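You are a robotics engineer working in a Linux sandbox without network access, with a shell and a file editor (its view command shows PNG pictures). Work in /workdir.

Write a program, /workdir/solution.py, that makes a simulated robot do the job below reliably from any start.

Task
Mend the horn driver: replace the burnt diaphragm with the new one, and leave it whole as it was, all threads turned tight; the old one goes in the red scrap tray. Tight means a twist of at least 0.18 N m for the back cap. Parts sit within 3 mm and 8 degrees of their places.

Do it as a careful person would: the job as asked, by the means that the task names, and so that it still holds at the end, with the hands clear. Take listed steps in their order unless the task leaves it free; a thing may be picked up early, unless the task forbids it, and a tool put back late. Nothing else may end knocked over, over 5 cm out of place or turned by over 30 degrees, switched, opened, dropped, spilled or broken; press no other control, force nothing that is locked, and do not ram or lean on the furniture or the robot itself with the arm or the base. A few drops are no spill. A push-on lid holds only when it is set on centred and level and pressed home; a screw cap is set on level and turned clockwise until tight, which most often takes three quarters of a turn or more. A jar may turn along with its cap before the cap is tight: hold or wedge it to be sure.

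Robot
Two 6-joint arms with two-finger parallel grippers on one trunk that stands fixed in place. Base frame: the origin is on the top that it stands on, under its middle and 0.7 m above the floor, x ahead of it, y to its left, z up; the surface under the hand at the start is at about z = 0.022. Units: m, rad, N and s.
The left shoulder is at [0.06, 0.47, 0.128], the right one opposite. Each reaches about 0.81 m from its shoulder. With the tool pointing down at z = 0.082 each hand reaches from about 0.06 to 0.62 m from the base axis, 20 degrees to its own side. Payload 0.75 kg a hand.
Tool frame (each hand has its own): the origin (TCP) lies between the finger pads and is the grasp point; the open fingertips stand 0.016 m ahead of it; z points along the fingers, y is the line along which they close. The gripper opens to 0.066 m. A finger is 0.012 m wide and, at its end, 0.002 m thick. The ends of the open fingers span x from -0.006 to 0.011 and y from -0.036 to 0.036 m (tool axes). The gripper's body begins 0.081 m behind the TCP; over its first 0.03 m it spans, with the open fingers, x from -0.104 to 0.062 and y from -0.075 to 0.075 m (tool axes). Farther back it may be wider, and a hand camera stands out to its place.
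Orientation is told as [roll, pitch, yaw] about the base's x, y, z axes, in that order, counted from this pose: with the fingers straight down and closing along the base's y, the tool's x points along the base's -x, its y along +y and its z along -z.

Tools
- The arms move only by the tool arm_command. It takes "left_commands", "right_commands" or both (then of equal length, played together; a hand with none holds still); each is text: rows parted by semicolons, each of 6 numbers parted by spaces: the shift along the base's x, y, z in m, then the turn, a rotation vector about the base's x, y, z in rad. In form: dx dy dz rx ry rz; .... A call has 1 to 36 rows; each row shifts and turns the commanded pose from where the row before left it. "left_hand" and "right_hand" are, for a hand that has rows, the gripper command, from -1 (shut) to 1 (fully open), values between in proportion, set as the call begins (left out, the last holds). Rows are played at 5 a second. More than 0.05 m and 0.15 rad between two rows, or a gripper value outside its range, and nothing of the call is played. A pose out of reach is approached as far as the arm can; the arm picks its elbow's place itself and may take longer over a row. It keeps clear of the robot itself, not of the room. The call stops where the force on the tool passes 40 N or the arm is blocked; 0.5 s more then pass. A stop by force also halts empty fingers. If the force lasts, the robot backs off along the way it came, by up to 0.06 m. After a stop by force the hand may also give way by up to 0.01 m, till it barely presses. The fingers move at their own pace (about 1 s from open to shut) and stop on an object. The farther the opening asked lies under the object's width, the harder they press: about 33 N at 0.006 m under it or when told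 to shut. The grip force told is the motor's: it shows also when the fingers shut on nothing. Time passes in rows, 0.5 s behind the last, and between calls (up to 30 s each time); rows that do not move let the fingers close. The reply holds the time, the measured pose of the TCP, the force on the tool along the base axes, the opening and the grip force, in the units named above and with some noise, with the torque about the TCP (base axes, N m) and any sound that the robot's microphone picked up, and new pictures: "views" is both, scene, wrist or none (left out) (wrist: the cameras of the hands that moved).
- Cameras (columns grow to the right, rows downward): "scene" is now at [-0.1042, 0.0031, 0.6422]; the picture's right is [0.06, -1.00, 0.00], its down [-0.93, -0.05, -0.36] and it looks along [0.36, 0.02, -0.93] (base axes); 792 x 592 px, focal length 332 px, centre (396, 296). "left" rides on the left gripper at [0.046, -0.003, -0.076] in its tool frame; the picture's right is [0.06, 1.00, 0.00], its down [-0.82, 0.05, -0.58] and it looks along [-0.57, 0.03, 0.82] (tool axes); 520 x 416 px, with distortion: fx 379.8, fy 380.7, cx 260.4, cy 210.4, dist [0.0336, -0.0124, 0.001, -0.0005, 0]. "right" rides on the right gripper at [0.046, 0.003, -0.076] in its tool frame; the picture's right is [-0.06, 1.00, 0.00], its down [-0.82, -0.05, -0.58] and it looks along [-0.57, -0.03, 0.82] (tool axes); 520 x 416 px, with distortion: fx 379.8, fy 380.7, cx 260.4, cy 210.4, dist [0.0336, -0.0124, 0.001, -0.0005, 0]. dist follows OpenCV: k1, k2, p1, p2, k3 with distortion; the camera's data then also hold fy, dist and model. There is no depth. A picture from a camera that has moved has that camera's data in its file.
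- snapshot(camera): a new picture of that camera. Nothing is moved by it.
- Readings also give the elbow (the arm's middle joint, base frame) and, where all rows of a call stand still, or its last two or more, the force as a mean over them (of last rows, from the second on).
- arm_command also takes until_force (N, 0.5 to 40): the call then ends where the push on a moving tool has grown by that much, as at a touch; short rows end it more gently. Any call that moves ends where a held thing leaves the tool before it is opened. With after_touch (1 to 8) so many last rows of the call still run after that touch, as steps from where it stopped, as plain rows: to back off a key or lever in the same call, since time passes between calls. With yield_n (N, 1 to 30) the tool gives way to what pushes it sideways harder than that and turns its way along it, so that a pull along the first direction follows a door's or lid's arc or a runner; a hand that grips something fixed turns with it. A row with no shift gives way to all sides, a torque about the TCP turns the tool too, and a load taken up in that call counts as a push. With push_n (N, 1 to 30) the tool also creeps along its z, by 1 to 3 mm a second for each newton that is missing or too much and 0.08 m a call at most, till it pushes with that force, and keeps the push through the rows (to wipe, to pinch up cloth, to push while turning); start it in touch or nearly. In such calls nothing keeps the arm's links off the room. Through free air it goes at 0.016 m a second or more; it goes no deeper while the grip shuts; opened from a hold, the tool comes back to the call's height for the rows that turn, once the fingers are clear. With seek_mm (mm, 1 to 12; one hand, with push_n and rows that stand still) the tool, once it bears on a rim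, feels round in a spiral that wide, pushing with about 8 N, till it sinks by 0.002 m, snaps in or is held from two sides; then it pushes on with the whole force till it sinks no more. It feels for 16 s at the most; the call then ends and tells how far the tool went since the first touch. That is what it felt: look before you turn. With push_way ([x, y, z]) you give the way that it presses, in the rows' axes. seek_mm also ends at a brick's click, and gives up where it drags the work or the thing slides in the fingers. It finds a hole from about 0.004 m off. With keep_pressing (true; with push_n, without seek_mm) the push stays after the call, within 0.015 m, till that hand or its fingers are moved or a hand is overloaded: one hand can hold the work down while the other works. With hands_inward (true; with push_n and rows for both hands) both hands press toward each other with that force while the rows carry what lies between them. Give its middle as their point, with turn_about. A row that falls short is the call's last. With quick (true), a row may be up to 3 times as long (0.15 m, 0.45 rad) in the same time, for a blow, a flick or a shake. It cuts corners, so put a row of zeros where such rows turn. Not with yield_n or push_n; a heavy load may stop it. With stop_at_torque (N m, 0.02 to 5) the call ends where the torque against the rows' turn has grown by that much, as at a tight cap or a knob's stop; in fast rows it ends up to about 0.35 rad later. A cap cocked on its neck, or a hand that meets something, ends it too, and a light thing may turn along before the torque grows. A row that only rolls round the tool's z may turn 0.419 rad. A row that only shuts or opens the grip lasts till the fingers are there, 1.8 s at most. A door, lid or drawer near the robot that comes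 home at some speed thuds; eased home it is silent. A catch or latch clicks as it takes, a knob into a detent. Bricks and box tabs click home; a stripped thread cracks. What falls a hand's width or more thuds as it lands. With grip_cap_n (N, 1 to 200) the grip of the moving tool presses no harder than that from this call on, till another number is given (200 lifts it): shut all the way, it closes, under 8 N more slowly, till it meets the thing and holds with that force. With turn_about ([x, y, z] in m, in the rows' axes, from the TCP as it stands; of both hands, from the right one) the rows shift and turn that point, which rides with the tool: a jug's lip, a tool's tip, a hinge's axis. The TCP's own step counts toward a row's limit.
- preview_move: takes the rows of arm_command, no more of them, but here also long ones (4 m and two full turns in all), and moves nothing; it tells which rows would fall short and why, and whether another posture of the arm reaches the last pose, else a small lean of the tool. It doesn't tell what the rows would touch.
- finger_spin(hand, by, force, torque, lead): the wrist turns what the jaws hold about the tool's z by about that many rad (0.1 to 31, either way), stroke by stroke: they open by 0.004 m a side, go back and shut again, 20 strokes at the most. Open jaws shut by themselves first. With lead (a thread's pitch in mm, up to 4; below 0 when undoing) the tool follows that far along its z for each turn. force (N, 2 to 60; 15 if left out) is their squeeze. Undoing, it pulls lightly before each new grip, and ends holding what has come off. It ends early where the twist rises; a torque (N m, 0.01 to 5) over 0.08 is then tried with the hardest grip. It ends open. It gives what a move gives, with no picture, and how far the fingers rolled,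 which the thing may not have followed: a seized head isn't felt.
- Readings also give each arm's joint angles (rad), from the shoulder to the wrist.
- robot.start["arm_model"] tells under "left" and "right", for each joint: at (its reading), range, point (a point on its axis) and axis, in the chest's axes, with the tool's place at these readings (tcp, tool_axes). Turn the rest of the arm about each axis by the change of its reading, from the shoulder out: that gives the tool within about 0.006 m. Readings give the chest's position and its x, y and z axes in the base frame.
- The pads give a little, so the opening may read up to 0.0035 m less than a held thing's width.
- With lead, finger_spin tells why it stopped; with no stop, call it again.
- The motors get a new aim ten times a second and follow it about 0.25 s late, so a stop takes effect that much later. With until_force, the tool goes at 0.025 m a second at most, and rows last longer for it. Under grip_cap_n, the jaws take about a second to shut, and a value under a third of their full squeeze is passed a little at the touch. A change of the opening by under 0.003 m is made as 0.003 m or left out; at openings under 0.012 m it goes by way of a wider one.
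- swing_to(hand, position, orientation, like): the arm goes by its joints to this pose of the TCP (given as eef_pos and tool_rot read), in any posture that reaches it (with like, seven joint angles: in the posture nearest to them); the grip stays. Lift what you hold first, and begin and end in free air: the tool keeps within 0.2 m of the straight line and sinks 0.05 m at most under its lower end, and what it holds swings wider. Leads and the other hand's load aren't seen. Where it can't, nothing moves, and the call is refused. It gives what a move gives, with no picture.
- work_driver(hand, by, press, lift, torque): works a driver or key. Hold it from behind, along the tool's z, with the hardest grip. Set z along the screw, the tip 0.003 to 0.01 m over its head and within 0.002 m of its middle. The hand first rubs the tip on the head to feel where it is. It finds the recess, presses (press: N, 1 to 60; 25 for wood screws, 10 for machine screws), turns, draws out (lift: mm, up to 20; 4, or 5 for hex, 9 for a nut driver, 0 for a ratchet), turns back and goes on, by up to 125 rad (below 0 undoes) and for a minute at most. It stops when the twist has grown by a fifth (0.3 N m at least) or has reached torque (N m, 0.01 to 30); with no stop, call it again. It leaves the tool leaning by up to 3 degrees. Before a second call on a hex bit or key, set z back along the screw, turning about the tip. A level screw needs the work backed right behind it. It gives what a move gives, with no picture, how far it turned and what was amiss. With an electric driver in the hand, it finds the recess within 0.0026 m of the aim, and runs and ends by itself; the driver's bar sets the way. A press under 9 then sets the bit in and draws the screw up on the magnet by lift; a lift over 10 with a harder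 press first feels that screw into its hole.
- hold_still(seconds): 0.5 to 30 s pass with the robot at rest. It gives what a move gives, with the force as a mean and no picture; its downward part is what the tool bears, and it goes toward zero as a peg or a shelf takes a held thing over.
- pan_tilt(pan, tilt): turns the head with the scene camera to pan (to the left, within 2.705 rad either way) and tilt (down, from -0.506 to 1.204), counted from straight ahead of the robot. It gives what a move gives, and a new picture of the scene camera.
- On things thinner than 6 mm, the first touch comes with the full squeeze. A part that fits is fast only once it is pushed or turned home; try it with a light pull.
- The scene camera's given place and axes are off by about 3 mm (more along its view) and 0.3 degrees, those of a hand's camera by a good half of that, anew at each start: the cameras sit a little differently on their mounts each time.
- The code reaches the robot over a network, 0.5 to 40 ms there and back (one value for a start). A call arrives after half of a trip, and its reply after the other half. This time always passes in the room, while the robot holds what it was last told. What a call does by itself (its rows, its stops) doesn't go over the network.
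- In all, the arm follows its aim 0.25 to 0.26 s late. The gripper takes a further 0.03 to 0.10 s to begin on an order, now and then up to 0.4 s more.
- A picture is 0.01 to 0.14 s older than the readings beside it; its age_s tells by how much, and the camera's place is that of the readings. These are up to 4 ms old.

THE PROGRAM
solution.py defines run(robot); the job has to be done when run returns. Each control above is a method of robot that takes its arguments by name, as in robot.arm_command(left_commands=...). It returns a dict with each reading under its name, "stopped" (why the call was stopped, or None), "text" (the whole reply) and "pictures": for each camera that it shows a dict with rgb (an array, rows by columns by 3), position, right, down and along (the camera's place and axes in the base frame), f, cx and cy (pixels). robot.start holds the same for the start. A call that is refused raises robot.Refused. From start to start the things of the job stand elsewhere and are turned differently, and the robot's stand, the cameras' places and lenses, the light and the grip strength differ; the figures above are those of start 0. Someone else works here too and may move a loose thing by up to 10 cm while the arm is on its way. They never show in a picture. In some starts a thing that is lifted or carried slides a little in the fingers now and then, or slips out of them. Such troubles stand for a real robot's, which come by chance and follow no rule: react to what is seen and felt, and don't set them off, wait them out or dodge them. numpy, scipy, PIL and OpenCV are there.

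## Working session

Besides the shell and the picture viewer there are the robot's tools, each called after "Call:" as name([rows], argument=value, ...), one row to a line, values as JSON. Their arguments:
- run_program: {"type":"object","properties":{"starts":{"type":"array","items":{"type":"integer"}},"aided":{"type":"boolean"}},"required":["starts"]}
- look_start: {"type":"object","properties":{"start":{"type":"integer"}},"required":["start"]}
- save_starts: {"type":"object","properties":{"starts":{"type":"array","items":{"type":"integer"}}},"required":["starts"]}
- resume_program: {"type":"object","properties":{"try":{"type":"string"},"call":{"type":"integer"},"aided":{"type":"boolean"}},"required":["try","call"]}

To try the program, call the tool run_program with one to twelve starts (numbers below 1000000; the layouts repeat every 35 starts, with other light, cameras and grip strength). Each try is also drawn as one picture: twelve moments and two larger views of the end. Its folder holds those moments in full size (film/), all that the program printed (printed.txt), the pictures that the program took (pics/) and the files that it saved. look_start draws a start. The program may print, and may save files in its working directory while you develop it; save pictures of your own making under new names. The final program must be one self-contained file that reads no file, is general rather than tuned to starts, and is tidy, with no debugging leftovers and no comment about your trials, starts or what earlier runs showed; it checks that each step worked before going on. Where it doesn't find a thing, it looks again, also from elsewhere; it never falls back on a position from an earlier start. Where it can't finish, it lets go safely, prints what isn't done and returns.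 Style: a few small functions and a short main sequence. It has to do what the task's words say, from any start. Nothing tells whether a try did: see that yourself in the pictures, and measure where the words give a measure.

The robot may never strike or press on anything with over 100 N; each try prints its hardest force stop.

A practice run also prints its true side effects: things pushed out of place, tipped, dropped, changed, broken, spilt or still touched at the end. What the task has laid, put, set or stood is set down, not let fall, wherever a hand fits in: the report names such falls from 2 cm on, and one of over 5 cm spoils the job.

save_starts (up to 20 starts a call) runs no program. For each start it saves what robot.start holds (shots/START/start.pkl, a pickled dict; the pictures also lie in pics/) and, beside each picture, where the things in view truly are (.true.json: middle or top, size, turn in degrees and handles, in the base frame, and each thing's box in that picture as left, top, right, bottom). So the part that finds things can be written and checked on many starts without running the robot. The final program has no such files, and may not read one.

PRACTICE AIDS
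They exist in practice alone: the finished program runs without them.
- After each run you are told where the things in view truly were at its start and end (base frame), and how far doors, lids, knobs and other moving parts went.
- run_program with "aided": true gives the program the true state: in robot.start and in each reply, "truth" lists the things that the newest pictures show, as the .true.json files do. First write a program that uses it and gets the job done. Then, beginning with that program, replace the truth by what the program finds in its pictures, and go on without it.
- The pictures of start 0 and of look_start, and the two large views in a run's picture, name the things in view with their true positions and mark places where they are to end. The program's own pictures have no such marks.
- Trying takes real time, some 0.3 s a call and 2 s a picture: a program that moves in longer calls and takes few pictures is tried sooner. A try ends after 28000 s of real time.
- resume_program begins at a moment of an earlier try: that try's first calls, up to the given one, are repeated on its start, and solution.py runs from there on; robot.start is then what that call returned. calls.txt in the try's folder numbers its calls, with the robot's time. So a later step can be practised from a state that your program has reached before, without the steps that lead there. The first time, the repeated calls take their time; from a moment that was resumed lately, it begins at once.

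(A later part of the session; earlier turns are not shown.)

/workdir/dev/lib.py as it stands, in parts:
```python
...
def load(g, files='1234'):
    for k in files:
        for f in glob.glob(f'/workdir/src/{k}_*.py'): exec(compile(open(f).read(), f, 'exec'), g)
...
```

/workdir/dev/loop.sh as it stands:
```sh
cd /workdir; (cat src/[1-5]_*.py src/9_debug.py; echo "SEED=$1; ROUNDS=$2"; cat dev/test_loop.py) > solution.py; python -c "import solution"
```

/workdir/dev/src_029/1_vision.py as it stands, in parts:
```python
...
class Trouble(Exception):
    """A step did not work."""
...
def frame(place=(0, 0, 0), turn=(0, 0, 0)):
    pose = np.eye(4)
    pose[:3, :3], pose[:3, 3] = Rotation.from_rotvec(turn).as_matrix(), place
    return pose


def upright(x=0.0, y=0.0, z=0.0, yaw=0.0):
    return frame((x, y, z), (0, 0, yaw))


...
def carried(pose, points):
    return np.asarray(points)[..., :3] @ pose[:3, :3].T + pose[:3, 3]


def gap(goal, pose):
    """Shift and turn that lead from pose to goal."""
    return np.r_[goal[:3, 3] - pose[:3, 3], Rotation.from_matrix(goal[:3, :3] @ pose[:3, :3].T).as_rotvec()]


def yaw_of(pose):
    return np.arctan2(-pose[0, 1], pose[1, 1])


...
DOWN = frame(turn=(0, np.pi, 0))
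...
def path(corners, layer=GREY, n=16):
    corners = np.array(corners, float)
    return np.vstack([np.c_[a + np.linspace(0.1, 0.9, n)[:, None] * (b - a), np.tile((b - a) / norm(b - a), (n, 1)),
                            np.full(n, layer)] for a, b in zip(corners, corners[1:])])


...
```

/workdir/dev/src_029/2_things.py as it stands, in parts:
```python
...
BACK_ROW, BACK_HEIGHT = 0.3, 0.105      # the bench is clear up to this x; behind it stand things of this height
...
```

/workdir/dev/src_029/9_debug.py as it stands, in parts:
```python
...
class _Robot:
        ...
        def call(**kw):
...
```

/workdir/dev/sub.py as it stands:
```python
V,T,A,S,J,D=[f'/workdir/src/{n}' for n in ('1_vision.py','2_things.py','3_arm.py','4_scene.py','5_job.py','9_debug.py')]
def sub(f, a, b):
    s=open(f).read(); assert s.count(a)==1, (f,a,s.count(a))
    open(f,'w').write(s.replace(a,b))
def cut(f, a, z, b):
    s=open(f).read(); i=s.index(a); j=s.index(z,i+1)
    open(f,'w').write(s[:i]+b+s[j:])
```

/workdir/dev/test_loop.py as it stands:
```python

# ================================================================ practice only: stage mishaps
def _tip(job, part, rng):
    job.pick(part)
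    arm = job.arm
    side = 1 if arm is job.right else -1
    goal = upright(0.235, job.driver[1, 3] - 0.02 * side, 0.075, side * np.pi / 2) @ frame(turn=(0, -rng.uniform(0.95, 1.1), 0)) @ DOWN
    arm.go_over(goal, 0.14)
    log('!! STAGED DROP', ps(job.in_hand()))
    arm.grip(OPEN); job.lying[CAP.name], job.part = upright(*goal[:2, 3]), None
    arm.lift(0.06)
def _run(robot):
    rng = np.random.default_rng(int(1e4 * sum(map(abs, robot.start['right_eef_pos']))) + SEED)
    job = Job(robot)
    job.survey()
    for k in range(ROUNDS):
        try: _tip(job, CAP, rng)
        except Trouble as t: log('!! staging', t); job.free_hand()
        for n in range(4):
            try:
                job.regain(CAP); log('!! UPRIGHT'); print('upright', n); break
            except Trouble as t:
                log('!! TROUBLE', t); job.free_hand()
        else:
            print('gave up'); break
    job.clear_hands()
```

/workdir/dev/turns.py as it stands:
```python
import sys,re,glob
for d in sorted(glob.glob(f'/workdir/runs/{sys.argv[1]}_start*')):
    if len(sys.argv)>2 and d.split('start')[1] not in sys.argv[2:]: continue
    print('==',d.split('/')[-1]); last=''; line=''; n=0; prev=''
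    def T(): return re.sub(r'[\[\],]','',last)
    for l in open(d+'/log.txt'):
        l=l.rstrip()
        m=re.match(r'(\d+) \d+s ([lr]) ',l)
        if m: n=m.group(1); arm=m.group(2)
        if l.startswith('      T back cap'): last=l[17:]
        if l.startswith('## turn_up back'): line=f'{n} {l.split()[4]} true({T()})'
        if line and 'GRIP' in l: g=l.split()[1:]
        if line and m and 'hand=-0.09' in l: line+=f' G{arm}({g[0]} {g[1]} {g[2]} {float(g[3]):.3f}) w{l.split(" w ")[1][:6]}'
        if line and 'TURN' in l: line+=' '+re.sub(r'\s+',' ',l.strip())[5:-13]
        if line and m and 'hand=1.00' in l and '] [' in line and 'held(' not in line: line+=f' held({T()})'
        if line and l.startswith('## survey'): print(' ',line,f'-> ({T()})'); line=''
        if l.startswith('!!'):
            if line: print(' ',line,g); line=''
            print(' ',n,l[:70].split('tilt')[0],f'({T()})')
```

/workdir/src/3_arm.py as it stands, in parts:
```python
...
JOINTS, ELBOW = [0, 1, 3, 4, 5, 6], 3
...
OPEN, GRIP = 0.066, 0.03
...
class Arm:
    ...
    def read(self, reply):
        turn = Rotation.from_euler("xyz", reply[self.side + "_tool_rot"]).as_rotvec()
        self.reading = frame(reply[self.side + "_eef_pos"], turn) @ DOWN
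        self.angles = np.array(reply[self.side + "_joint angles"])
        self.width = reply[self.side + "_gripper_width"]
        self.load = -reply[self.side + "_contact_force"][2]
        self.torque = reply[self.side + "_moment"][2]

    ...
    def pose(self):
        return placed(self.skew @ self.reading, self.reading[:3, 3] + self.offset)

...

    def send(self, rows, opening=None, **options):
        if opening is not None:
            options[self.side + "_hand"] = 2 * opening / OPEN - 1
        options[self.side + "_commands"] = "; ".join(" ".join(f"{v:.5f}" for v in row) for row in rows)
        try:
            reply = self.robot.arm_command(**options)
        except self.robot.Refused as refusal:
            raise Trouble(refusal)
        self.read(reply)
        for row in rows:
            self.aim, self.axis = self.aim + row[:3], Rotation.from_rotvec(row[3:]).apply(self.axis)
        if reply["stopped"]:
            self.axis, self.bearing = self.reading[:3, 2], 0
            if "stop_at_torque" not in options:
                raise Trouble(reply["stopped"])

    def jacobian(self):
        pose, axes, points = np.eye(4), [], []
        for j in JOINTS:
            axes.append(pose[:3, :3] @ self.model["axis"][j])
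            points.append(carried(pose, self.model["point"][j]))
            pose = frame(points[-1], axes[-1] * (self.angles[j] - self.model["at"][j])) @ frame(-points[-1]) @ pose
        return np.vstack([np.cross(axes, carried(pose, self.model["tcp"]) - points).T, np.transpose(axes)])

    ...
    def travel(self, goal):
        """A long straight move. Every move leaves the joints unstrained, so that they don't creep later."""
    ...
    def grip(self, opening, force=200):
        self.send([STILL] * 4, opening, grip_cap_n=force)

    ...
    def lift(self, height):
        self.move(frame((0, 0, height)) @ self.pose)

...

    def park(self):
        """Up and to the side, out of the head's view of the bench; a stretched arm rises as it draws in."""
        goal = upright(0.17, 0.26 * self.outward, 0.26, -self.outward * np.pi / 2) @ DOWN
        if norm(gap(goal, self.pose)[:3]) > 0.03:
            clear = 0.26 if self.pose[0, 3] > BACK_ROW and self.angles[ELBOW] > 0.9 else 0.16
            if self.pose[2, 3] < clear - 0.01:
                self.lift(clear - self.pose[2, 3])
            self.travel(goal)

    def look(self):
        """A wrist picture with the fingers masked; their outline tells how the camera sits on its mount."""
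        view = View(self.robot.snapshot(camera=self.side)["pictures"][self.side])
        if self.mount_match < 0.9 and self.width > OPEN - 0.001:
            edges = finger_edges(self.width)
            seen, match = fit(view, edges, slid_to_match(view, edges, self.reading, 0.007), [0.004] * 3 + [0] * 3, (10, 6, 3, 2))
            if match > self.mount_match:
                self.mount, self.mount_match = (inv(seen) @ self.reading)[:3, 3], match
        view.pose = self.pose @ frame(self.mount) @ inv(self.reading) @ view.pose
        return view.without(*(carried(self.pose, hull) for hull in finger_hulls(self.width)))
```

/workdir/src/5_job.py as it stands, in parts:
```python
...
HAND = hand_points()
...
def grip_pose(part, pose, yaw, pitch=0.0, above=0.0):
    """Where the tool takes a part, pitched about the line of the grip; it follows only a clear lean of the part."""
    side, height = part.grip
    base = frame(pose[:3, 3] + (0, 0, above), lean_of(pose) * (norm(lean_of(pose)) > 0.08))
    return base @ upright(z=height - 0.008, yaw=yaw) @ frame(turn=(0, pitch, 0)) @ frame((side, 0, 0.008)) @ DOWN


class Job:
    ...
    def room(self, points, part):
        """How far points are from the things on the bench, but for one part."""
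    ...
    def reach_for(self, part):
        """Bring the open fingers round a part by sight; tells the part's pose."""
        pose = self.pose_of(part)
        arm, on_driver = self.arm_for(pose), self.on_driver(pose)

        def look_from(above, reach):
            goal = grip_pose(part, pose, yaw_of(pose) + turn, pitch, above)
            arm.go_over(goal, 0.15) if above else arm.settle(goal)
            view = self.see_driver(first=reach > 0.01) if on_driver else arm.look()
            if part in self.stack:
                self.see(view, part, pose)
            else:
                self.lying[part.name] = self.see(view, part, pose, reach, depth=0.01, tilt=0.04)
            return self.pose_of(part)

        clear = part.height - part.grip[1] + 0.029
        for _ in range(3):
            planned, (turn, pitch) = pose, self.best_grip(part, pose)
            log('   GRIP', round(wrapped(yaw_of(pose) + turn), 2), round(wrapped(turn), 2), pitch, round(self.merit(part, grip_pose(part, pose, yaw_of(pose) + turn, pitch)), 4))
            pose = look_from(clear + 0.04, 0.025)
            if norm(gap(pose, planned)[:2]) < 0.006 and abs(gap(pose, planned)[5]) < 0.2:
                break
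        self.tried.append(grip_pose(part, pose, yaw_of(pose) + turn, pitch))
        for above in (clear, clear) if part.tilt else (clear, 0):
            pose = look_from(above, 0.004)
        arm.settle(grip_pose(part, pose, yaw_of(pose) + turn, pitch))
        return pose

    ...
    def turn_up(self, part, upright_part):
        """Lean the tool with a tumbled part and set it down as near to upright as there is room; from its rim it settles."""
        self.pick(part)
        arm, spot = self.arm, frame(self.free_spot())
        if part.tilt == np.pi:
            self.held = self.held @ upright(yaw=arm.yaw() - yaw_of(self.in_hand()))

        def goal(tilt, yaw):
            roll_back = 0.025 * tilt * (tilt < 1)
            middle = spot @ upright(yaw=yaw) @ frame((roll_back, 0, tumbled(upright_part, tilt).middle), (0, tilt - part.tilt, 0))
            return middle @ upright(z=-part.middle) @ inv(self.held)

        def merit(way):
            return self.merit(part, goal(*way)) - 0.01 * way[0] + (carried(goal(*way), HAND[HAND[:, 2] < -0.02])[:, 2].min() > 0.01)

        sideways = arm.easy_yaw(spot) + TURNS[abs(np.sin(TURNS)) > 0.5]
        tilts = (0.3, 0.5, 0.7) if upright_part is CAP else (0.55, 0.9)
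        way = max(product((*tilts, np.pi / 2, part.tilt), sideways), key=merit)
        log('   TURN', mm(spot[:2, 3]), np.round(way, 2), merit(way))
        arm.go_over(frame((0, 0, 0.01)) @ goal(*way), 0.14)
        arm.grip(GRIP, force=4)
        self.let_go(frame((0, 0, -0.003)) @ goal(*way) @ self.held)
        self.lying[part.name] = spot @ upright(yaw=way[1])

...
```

```bash
cd /workdir; cut -c1-420 runs/032_start123/log.txt; python - <<'EOF'
import pickle,numpy as np
np.set_printoptions(suppress=True,precision=3,linewidth=200)
m,rec=pickle.load(open('runs/032_start123/rec.pkl','rb'))
for n,name,kw,o in rec: print(kw['left_commands'][:120]); print(o['text'][:1500])
EOF
head -3 runs/032_start116/log.txt | cut -c1-250
```

```text
## survey
1 4s l d[-182.3 229.8 51.7 -51.0 10.3 -1564.9] -> [296.9 45.1 328.3] [-40.4 161.3] -1.44 F 1.4 -3.4 4.3 Mz 0.0 w 0.066 0.1 stopped in row 13 (left hand): the arm was blocked; the commanded pose is now the measured one stops so far: 1 stopped in row 13 (left hand): the arm was blocked; the commanded pose is now the measured one
      T new diaphragm [0.174, 0.149, 0.01] -97.0 0
      T back cap [0.14, -0.05, 0.067] -90.0 0
-0.01402 0.01768 0.00398 -0.00392 0.00079 -0.12038; -0.01402 0.01768 0.00398 -0.00392 0.00079 -0.12038; -0.01402 0.01768
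clock: 3.8
left_eef_pos: [0.2969, 0.0451, 0.3283]
left_tool_rot: [0.019, -0.166, -1.44]
left_contact_force: [1.4, -3.4, 4.3]
left_moment: [-0.11, -0.06, 0.0]
left_gripper_width: 0.066
left_grip_force: 0.1
left_joint angles: [1.044, 0.738, 0.0, 0.031, 0.058, 2.211, -0.358]
left_elbow: [0.1839, 0.2569, 0.3099]
right_eef_pos: [0.2743, -0.3164, 0.339]
right_tool_rot: [-0.008, 0.009, 0.002]
right_contact_force: [-1.1, -0.8, -1.3]
right_moment: [0.05, -0.03, 0.01]
right_gripper_width: 0.066
right_grip_force: 0.0
right_joint angles: [0.623, -0.244, 0.0, 1.456, -0.002, 1.943, 0.621]
right_elbow: [0.0481, -0.4792, 0.434]
left joints allow a turn about the tool's z of: [0.0, 0.0]
chest position: [0.0001, 0.0, 0.1282]
chest axes: [[1.0, 0.0, 0.0], [0.0, 1.0, 0.0], [0.0, 0.0, 1.0]]
head pan, tilt: [-0.274, 0.974]
stops so far: 1
stopped in row 13 (left hand): the arm was blocked; the commanded pose is now the measured one
## survey
1 3s l d[-180.3 222.0 35.2 -18.1 4.0 -1565.7] -> [171.3 257.2 266.2] [27.0 0.2] -1.564 F 2.1 -2.7 2.9 Mz -0.03 w 0.066 0.1 
      T new diaphragm [0.137, 0.134, 0.01] -118.0 0
```

```bash
cd /workdir; python dev/turns.py 032 116 118 119 120 122 | sed -E 's/ +/ /g; s/true//; s/STAGED DROP.*\(/DROP (/' | cut -c1-220
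```

```text
== 032_start116
 79 !! DROP (0.23 -0.052 0.057 -23.0 56)
 102 3.14 (0.221 -0.121 0.023 27.0 180) Gr(3.14 -3.14 0.6 1.007) w0.0586 [230.0 -174.0] [ 1.57 -0.52] 1.987 Gr(3.14 -3.14 0.6 1.007) w0.0595 held(0.228 -0.18 0.03 -118.0 89) -> (0.273 -0.21 0.023 177.0 180)
 160 3.14 (0.273 -0.21 0.023 177.0 180) Gr(3.01 -2.75 0.6 1.002) w0.0588 [230.0 -174.0] [ 1.57 -0.52] 1.986 ['3.01', '-2.75', '0.6', '1.0022']
 189 !! TROUBLE stopped in row 14 (right hand): the held thing left the too (0.249 -0.116 0.03 141.0 90)
 214 1.57 (0.22 -0.103 0.03 -23.0 90) Gr(1.16 -3.14 -0.3 0.998) w0.0583 [230.0 -174.0] [ 0.7 -0.13] 2.001 Gr(1.16 -3.14 -0.3 0.998) w0.0588 held(0.243 -0.18 0.036 57.0 36) -> (0.226 -0.179 0.023 51.0 0)
 266 !! UPRIGHT (0.226 -0.179 0.023 51.0 0)
 293 !! DROP (0.23 -0.051 0.058 0.0 60)
 315 3.14 (0.23 -0.119 0.023 -5.0 180) Gr(3.14 -3.14 0.3 1.008) w0.0586 [230.0 -174.0] [3.14 2.23] 1.97 Gr(3.14 -3.14 0.3 1.008) w0.059 held(0.224 -0.176 0.023 -58.0 180) -> (0.224 -0.176 0.023 -58.0 180)
 360 3.14 (0.224 -0.176 0.023 -58.0 180) Gr(3.01 0.79 0.6 1.008) w0.0583 [230.0 -174.0] [ 1.57 -0.52] 1.986 Gr(3.01 0.79 0.6 1.008) w0.0588 held(0.229 -0.18 0.03 60.0 89) -> (0.277 -0.213 0.023 87.0 180)
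 412 3.14 (0.277 -0.213 0.023 87.0 180) Gr(3.01 -2.75 0.6 0.998) w0.0588 [230.0 -174.0] [ 1.57 -0.52] 1.987 Gr(3.01 -2.75 0.6 0.998) w0.0595 held(0.229 -0.181 0.03 -121.0 90) -> (0.229 -0.182 0.03 -121.0 90)
 462 1.57 (0.229 -0.182 0.03 -121.0 90) Gr(-0.54 0.0 0 1.008) w0.0581 [230.0 -174.0] [ 0.7 -0.91] 2.001 Gr(-0.54 0.0 0 1.008) w0.0588 held(0.236 -0.195 0.036 -151.0 37) -> (0.223 -0.177 0.023 -154.0 0)
 510 !! UPRIGHT (0.223 -0.177 0.023 -154.0 0)
 541 !! DROP (0.229 -0.048 0.054 163.0 53)
 563 3.14 (0.233 -0.131 0.023 -162.0 180) Gr(3.14 -3.14 0.6 1.008) w0.0586 [230.0 -174.0] [ 1.57 -0.52] 1.988 Gr(3.14 -3.14 0.6 1.008) w0.059 held(0.229 -0.181 0.03 63.0 89) -> (0.229 -0.181 0.03 59.0 90)
 617 1.57 (0.229 -0.181 0.03 59.0 90) Gr(-0.54 0.0 0 1.008) w0.0581 [230.0 -174.0] [ 0.7 -0.91] 2.001 Gr(-0.54 0.0 0 1.008) w0.0588 held(0.233 -0.192 0.03 116.0 17) -> (0.241 -0.203 0.023 117.0 0)
 669 !! UPRIGHT (0.241 -0.203 0.023 117.0 0)
== 032_start118
 79 !! DROP (0.237 -0.048 0.058 -20.0 55)
 101 3.14 (0.238 -0.138 0.023 31.0 180) Gr(3.14 -3.14 0.6 1.008) w0.0581 [232.0 -134.0] [1.57 0.31] 1.985 Gr(3.14 -3.14 0.6 1.008) w0.0588 held(0.239 -0.127 0.03 -72.0 90) -> (0.24 -0.128 0.03 -73.0 90)
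 147 1.57 (0.24 -0.128 0.03 -73.0 90) Gr(0.31 0.0 0 1.008) w0.0581 [232.0 -134.0] [0.7 0.31] 1.99 Gr(0.31 0.0 0 1.008) w0.0588 held(0.251 -0.125 0.034 -17.0 30) -> (0.223 -0.139 0.023 -4.0 0)
 191 !! UPRIGHT (0.223 -0.139 0.023 -4.0 0)
 216 !! DROP (0.236 -0.046 0.06 -18.0 60)
 238 2.17 (0.258 -0.121 0.03 34.0 123) Gr(3.06 0.0 0.3 1.008) w0.0588 [232.0 -134.0] [ 1.57 -0.47] 1.992 Gr(3.06 0.0 0.3 1.008) w0.0595 held(0.24 -0.134 0.03 -118.0 90) -> (0.239 -0.134 0.03 -118.0 90)
 285 1.57 (0.239 -0.134 0.03 -118.0 90) Gr(-0.48 0.0 0 1.008) w0.0581 [232.0 -134.0] [ 0.7 -0.08] 2.000 Gr(-0.48 0.0 0 1.008) w0.0588 held(0.253 -0.131 0.035 -45.0 34) -> (0.223 -0.128 0.023 -40.0 0)
 326 !! UPRIGHT (0.223 -0.128 0.023 -40.0 0)
 355 !! DROP (0.236 -0.045 0.062 -56.0 63)
 370 2.70 (0.239 -0.115 0.023 81.0 180) Gr(2.61 0.0 0.3 1.008) w0.0592 [232.0 -134.0] [1.57 0.31] 1.992 Gr(2.61 0.0 0.3 1.008) w0.0598 held(0.242 -0.127 0.03 -73.0 89) -> (0.242 -0.126 0.03 -72.0 90)
 416 1.57 (0.242 -0.126 0.03 -72.0 90) Gr(0.32 0.0 0 1.008) w0.0581 [232.0 -134.0] [ 0.7 -0.08] 1.998 Gr(0.32 0.0 0 1.008) w0.0588 held(0.253 -0.132 0.035 -125.0 35) -> (0.23 -0.129 0.023 -126.0 0)
 462 !! UPRIGHT (0.23 -0.129 0.023 -126.0 0)
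== 032_start119
 78 !! DROP (0.244 0.005 0.064 -13.0 62)
 101 3.14 (0.252 -0.08 0.023 37.0 180) Gr(-2.75 -2.75 0.6 1.008) w0.0585 [232.0 -84.0] [1.57 0.37] 1.990 Gr(-2.75 -2.75 0.6 1.008) w0.0588 held(0.246 -0.095 0.03 -69.0 89) -> (0.247 -0.097 0.03 -74.0 90)
 159 1.57 (0.247 -0.097 0.03 -74.0 90) Gr(0.32 0.0 0 1.008) w0.0581 [232.0 -84.0] [0.7 0.37] 2.001 Gr(0.32 0.0 0 1.008) w0.0588 held(0.252 -0.089 0.031 8.0 18) -> (0.261 -0.086 0.023 8.0 0)
 210 !! UPRIGHT (0.261 -0.086 0.023 8.0 0)
 242 !! DROP (0.247 0.006 0.066 95.0 62)
 266 3.14 (0.211 -0.061 0.023 -143.0 180) Gr(-3.14 -3.14 0.3 1.008) w0.0581 [232.0 -84.0] [3.14 2.33] 1.97 Gr(-3.14 -3.14 0.3 1.008) w0.0588 held(0.228 -0.09 0.023 170.0 180) -> (0.227 -0.091 0.023 170.0 180)
 317 3.14 (0.227 -0.091 0.023 170.0 180) Gr(3.12 0.79 0.6 1.008) w0.0585 [232.0 -84.0] [1.57 0.37] 1.991 Gr(3.12 0.79 0.6 1.008) w0.0592 held(0.243 -0.093 0.03 -75.0 89) -> (0.244 -0.094 0.03 -71.0 90)
 372 1.57 (0.244 -0.094 0.03 -71.0 90) Gr(0.33 0.0 0 1.008) w0.0581 [232.0 -84.0] [0.7 0.37] 2.001 Gr(0.33 0.0 0 1.008) w0.0588 held(0.253 -0.089 0.033 -149.0 25) -> (0.252 -0.089 0.023 -150.0 0)
 423 !! UPRIGHT (0.252 -0.089 0.023 -150.0 0)
 455 !! DROP (0.244 0.005 0.064 128.0 58)
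 478 3.14 (0.235 -0.089 0.023 -121.0 180) Gr(-3.14 -3.14 0.6 1.008) w0.0581 [232.0 -84.0] [1.57 0.37] 1.990 Gr(-3.14 -3.14 0.6 1.008) w0.0588 held(0.245 -0.092 0.03 109.0 89) -> (0.292 -0.072 0.023 84.0 180)
 542 3.14 (0.292 -0.072 0.023 84.0 180) Gr(3.12 2.75 0.6 0.993) w0.0588 [232.0 -84.0] [1.57 0.37] 1.990 Gr(3.12 2.75 0.6 0.993) w0.0596 held(0.245 -0.094 0.03 -73.0 90) -> (0.245 -0.096 0.03 -73.0 90)
 599 1.57 (0.245 -0.096 0.03 -73.0 90) Gr(0.31 0.0 0 1.008) w0.0577 [232.0 -84.0] [0.7 0.37] 2.001 Gr(0.31 0.0 0 1.008) w0.0585 held(0.255 -0.088 0.035 -61.0 31) -> (0.226 -0.097 0.023 -59.0 0)
 644 !! UPRIGHT (0.226 -0.097 0.023 -59.0 0)
== 032_start120
 64 !! DROP (0.226 -0.041 0.061 -12.0 64)
 87 3.14 (0.238 -0.127 0.023 30.0 180) Gr(-3.14 -3.14 0.6 1.008) w0.0583 [234.0 -136.0] [1.57 0.31] 1.985 Gr(-3.14 -3.14 0.6 1.008) w0.0592 held(0.238 -0.13 0.03 -72.0 89) -> (0.29 -0.119 0.023 -138.0 180)
 136 3.14 (0.29 -0.119 0.023 -138.0 180) Gr(3.05 2.75 0.6 0.990) w0.0589 [234.0 -136.0] [1.57 0.31] 1.986 Gr(3.05 2.75 0.6 0.990) w0.0595 held(0.237 -0.129 0.03 107.0 90) -> (0.237 -0.129 0.03 106.0 90)
 182 1.57 (0.237 -0.129 0.03 106.0 90) Gr(0.28 0.0 0 1.008) w0.0583 [234.0 -136.0] [0.7 0.31] 2.00 Gr(0.28 0.0 0 1.008) w0.0589 held(0.249 -0.127 0.035 139.0 30) -> (0.245 -0.128 0.023 143.0 0)
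 230 !! UPRIGHT (0.245 -0.128 0.023 143.0 0)
 258 !! DROP (0.225 -0.041 0.061 54.0 59)
 275 2.17 (0.215 -0.118 0.023 -85.0 180) ['0.51', '-3.14', '-0.6', '1.0055']
 281 !! TROUBLE the back cap is not where it should be (0.215 -0.118 0.023 -85.0 180)
 296 3.14 (0.215 -0.118 0.023 -85.0 180) Gr(-3.02 -0.39 0.3 1.008) w0.0589 ['-3.02', '-0.39', '0.3', '1.008']
 315 !! TROUBLE stopped in row 8 (right hand): the held thing left the tool (0.213 -0.113 0.023 -82.0 180)
 329 3.14 (0.213 -0.113 0.023 -82.0 180) Gr(-3.02 -0.39 0.3 1.008) w0.0589 [234.0 -136.0] [3.14 2.27] 1.97 Gr(-3.02 -0.39 0.3 1.008) w0.0598 held(0.231 -0.136 0.023 -139.0 180) -> (0.231 -0.136 0.023 -139.0 180)
 377 3.14 (0.231 -0.136 0.023 -139.0 180) Gr(3.05 0.79 0.6 1.008) w0.0589 [234.0 -136.0] [1.57 0.31] 1.984 Gr(3.05 0.79 0.6 1.008) w0.0595 held(0.237 -0.129 0.03 105.0 90) -> (0.237 -0.128 0.03 105.0 90)
 425 1.57 (0.237 -0.128 0.03 105.0 90) Gr(0.27 0.0 0 1.008) w0.0586 [234.0 -136.0] [0.7 0.31] 2.00 Gr(0.27 0.0 0 1.008) w0.0592 held(0.25 -0.126 0.036 140.0 38) -> (0.237 -0.129 0.023 144.0 0)
 475 !! UPRIGHT (0.237 -0.129 0.023 144.0 0)
 506 !! DROP (0.226 -0.038 0.063 51.0 64)
 528 3.14 (0.219 -0.13 0.023 -81.0 180) Gr(3.14 -3.14 0.6 1.006) w0.058 [234.0 -136.0] [1.57 0.31] 1.984 Gr(3.14 -3.14 0.6 1.006) w0.0586 held(0.238 -0.128 0.03 106.0 89) -> (0.239 -0.13 0.03 106.0 90)
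 574 1.57 (0.239 -0.13 0.03 106.0 90) Gr(0.28 0.0 0 1.008) w0.0583 [234.0 -136.0] [0.7 0.31] 2.00 Gr(0.28 0.0 0 1.008) w0.0586 held(0.251 -0.124 0.036 99.0 42) -> (0.236 -0.129 0.023 96.0 0)
 622 !! UPRIGHT (0.236 -0.129 0.023 96.0 0)
== 032_start122
 83 !! DROP (0.241 0.004 0.062 -30.0 59)
 122 !! TROUBLE the back cap is nowhere to be seen (0.217 -0.029 0.028 -43.0 160)
 140 2.70 (0.217 -0.029 0.028 -43.0 160) Gr(-3.07 0.0 0.3 1.008) w0.0581 [232.0 -86.0] [1.57 0.36] 1.992 Gr(-3.07 0.0 0.3 1.008) w0.0589 held(0.236 -0.086 0.03 107.0 89) -> (0.297 -0.088 0.023 132.0 180)
 190 3.14 (0.297 -0.088 0.023 132.0 180) Gr(3.11 2.75 0.6 0.988) w0.0591 [232.0 -86.0] [1.57 0.36] 1.985 Gr(3.11 2.75 0.6 0.988) w0.0597 held(0.236 -0.086 0.03 -72.0 89) -> (0.237 -0.087 0.03 -71.0 90)
 238 1.57 (0.237 -0.087 0.03 -71.0 90) Gr(0.35 0.0 0 1.008) w0.0583 [232.0 -86.0] [0.7 0.36] 2.001 Gr(0.35 0.0 0 1.008) w0.0589 held(0.244 -0.083 0.03 -127.0 17) -> (0.253 -0.079 0.023 -128.0 0)
 287 !! UPRIGHT (0.253 -0.079 0.023 -128.0 0)
 316 !! DROP (0.236 0.003 0.058 167.0 61)
 339 3.14 (0.222 -0.077 0.023 -169.0 180) ['3.14', '-3.14', '0.6', '1.008']
 349 !! TROUBLE the back cap is not where it should be (0.241 0.0 0.023 -168.0 180)
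 373 3.14 (0.241 0.0 0.023 -168.0 180) Gr(3.14 -3.14 0.3 1.008) w0.0583 ['3.14', '-3.14', '0.3', '1.008']
 396 !! TROUBLE stopped in row 9 (right hand): the held thing left the tool (0.241 0.004 0.023 -171.0 180)
 411 3.14 (0.241 0.004 0.023 -171.0 180) Gr(3.14 -3.14 0.3 1.008) w0.0581 [232.0 -86.0] [3.14 2.33] 1.97 Gr(3.14 -3.14 0.3 1.008) w0.0586 held(0.229 -0.086 0.023 143.0 179) -> (0.229 -0.086 0.023 143.0 179)
 464 3.14 (0.229 -0.086 0.023 143.0 179) Gr(3.11 0.79 0.6 1.008) w0.0581 [232.0 -86.0] [1.57 0.36] 1.985 Gr(3.11 0.79 0.6 1.008) w0.0586 held(0.239 -0.084 0.03 -71.0 90) -> (0.239 -0.083 0.03 -70.0 90)
 518 1.57 (0.239 -0.083 0.03 -70.0 90) Gr(0.35 0.0 0 1.008) w0.0583 [232.0 -86.0] [0.7 0.36] 2.001 Gr(0.35 0.0 0 1.008) w0.0591 held(0.245 -0.083 0.032 -128.0 21) -> (0.235 -0.084 0.023 -139.0 0)
 569 !! UPRIGHT (0.235 -0.084 0.023 -139.0 0)
 596 !! DROP (0.238 0.004 0.06 170.0 58)
 628 1.57 (0.301 -0.096 0.03 -140.0 90) ['2.29', '0.0', '0.6', '0.9571']
 645 !! TROUBLE the hand is blocked (0.301 -0.096 0.03 -140.0 90)
 659 1.57 (0.301 -0.096 0.03 -140.0 90) ['-0.85', '-3.14', '-0.6', '0.9587']
 675 !! TROUBLE stopped in row 14 (right hand): the force on the tool passe (0.301 -0.096 0.03 -140.0 90)
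 690 1.57 (0.301 -0.096 0.03 -140.0 90) ['2.29', '0.0', '0.6', '0.9372']
 705 !! TROUBLE the hand is blocked (0.301 -0.096 0.03 -140.0 90)
 719 1.57 (0.301 -0.096 0.03 -140.0 90) ['2.29', '0.0', '0.6', '0.9372']
 736 !! TROUBLE the hand is blocked (0.301 -0.096 0.03 -140.0 90)
```

```bash
cd /workdir; python - <<'EOF'
import sys; sys.path.insert(0,'dev')
from sub import *
cut(A,'    def park(self):','    def look(self):','''    def swing(self, goal):
        """Go by the joints: straight moves can't draw in an arm that is fully stretched."""
        turn = Rotation.from_matrix((goal @ DOWN)[:3, :3]).as_euler("xyz")
        self.call(self.robot.swing_to, hand=self.side, position=goal[:3, 3].tolist(), orientation=turn.tolist(), like=self.angles.tolist())
        self.axis = self.reading[:3, 2]

    def park(self):
        """Up and to the side, out of the head's view of the bench."""
        goal = upright(0.17, 0.26 * self.outward, 0.26, -self.outward * np.pi / 2) @ DOWN
        if norm(gap(goal, self.pose)[:3]) > 0.03:
            clear = 0.26 if self.pose[0, 3] > BACK_ROW and self.angles[ELBOW] > 1 else 0.16
            if self.pose[2, 3] < clear - 0.01:
                self.lift(clear - self.pose[2, 3])
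            if self.angles[ELBOW] < 0.6:
                self.swing(goal)
            self.travel(goal)

''')
cut(A,'    def send(self','    def jacobian','''    def call(self, control, **options):
        """Use one of the robot's controls; tells why it stopped early, if it did."""
        try:
            reply = control(**options)
        except self.robot.Refused as refusal:
            raise Trouble(refusal)
        self.read(reply)
        return reply["stopped"]

    def send(self, rows, opening=None, **options):
        if opening is not None:
            options[self.side + "_hand"] = 2 * opening / OPEN - 1
        options[self.side + "_commands"] = "; ".join(" ".join(f"{v:.5f}" for v in row) for row in rows)
        stopped = self.call(self.robot.arm_command, **options)
        for row in rows:
            self.aim, self.axis = self.aim + row[:3], Rotation.from_rotvec(row[3:]).apply(self.axis)
        if stopped:
            self.axis, self.bearing = self.reading[:3, 2], 0
            if "stop_at_torque" not in options:
                raise Trouble(stopped)

''')
sub(J,'''        self.tried.append(grip_pose(part, pose, yaw_of(pose) + turn, pitch))
''','''        self.tried.append(grip_pose(part, pose, yaw_of(pose) + turn, pitch))
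        if self.room(carried(self.tried[-1], HAND), part).min() < -0.025:
            raise Trouble(f"there is no room for the hand at the {part.name}")
''')
sub(J,"arm.grip(GRIP, force=4)","arm.grip(GRIP, force=2.5)")
sub(J,"frame((0, 0, -0.003)) @ goal(*way) @ self.held","frame((0, 0, -0.005)) @ goal(*way) @ self.held")
EOF
sed -i 's/^    job.survey()$/    job.attempt(lambda p: None, CAP)/' dev/test_loop.py; sed -n 14,20p dev/test_loop.py; sh dev/loop.sh 2 3; python - <<'EOF'
import pickle,numpy as np,glob
r=[]
for f in glob.glob('/workdir/shots/*/start.pkl'):
    s=pickle.load(open(f,'rb')); r.append((round(s['left_joint angles'][3],2),*[round(v,2) for v in s['left_eef_pos']]))
print(sorted(r))
EOF
grep -h "GRIP" runs/02[2-9]*/log.txt runs/03[12]*/log.txt | awk '{m=$5; if(m>0.5) m-=1; if(m<-0.015) print m}' | sort -n | tr '\n' ' '
```

```text
    job = Job(robot)
    job.attempt(lambda p: None, CAP)
    for k in range(ROUNDS):
        try: _tip(job, CAP, rng)
        except Trouble as t: log('!! staging', t); job.free_hand()
        for n in range(4):
            try:
[(0.19, 0.29, -0.0, 0.22), (0.26, 0.35, 0.03, 0.22), (0.27, 0.35, 0.03, 0.23), (0.29, 0.35, 0.03, 0.22), (0.37, 0.29, 0.02, 0.26), (0.41, 0.29, 0.0, 0.22), (0.45, 0.29, 0.0, 0.22), (0.46, 0.29, 0.0, 0.22), (0.49, 0.29, 0.04, 0.27), (0.51, 0.29, 0.03, 0.26), (0.54, 0.35, 0.04, 0.22), (0.56, 0.29, 0.03, 0.26), (0.56, 0.35, 0.05, 0.22), (0.61, 0.29, 0.01, 0.22), (0.62, 0.29, 0.01, 0.22), (0.65, 0.29, 0.02, 0.22), (0.66, 0.29, 0.02, 0.22), (0.69, 0.29, 0.02, 0.22), (0.71, 0.28, 0.06, 0.27), (0.71, 0.29, 0.02, 0.22), (0.71, 0.29, 0.02, 0.23), (0.72, 0.28, 0.05, 0.26), (0.72, 0.35, 0.06, 0.23), (1.01, 0.33, 0.11, 0.25), (1.04, 0.33, 0.13, 0.27), (1.15, 0.32, 0.15, 0.27), (1.3, 0.32, 0.14, 0.23), (1.38, 0.36,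 0.2, 0.23), (1.49, 0.4, 0.47, 0.27), (1.53, 0.4, 0.47, 0.26), (1.58, 0.4, 0.47, 0.25), (1.68, 0.4, 0.47, 0.22), (1.73, 0.4, 0.47, 0.2), (1.73, 0.4, 0.47, 0.2), (1.73, 0.4, 0.47, 0.2)]
-0.0643 -0.0639 -0.0639 -0.0638 -0.0637 -0.0633 -0.0628 -0.0628 -0.0449 -0.0442 -0.0429 -0.0413 -0.026 -0.0259 -0.0258 -0.0235 -0.0213 -0.0213 -0.0197 -0.0197 -0.0191 -0.0191 -0.0187 -0.018 -0.0179 -0.0177 -0.0177 -0.0169 -0.0169 -0.0169 -0.0169 -0.0165 -0.0164 -0.0164 -0.016 -0.016 -0.0158 -0.0158 -0.0153 -0.0153 -0.015 
```

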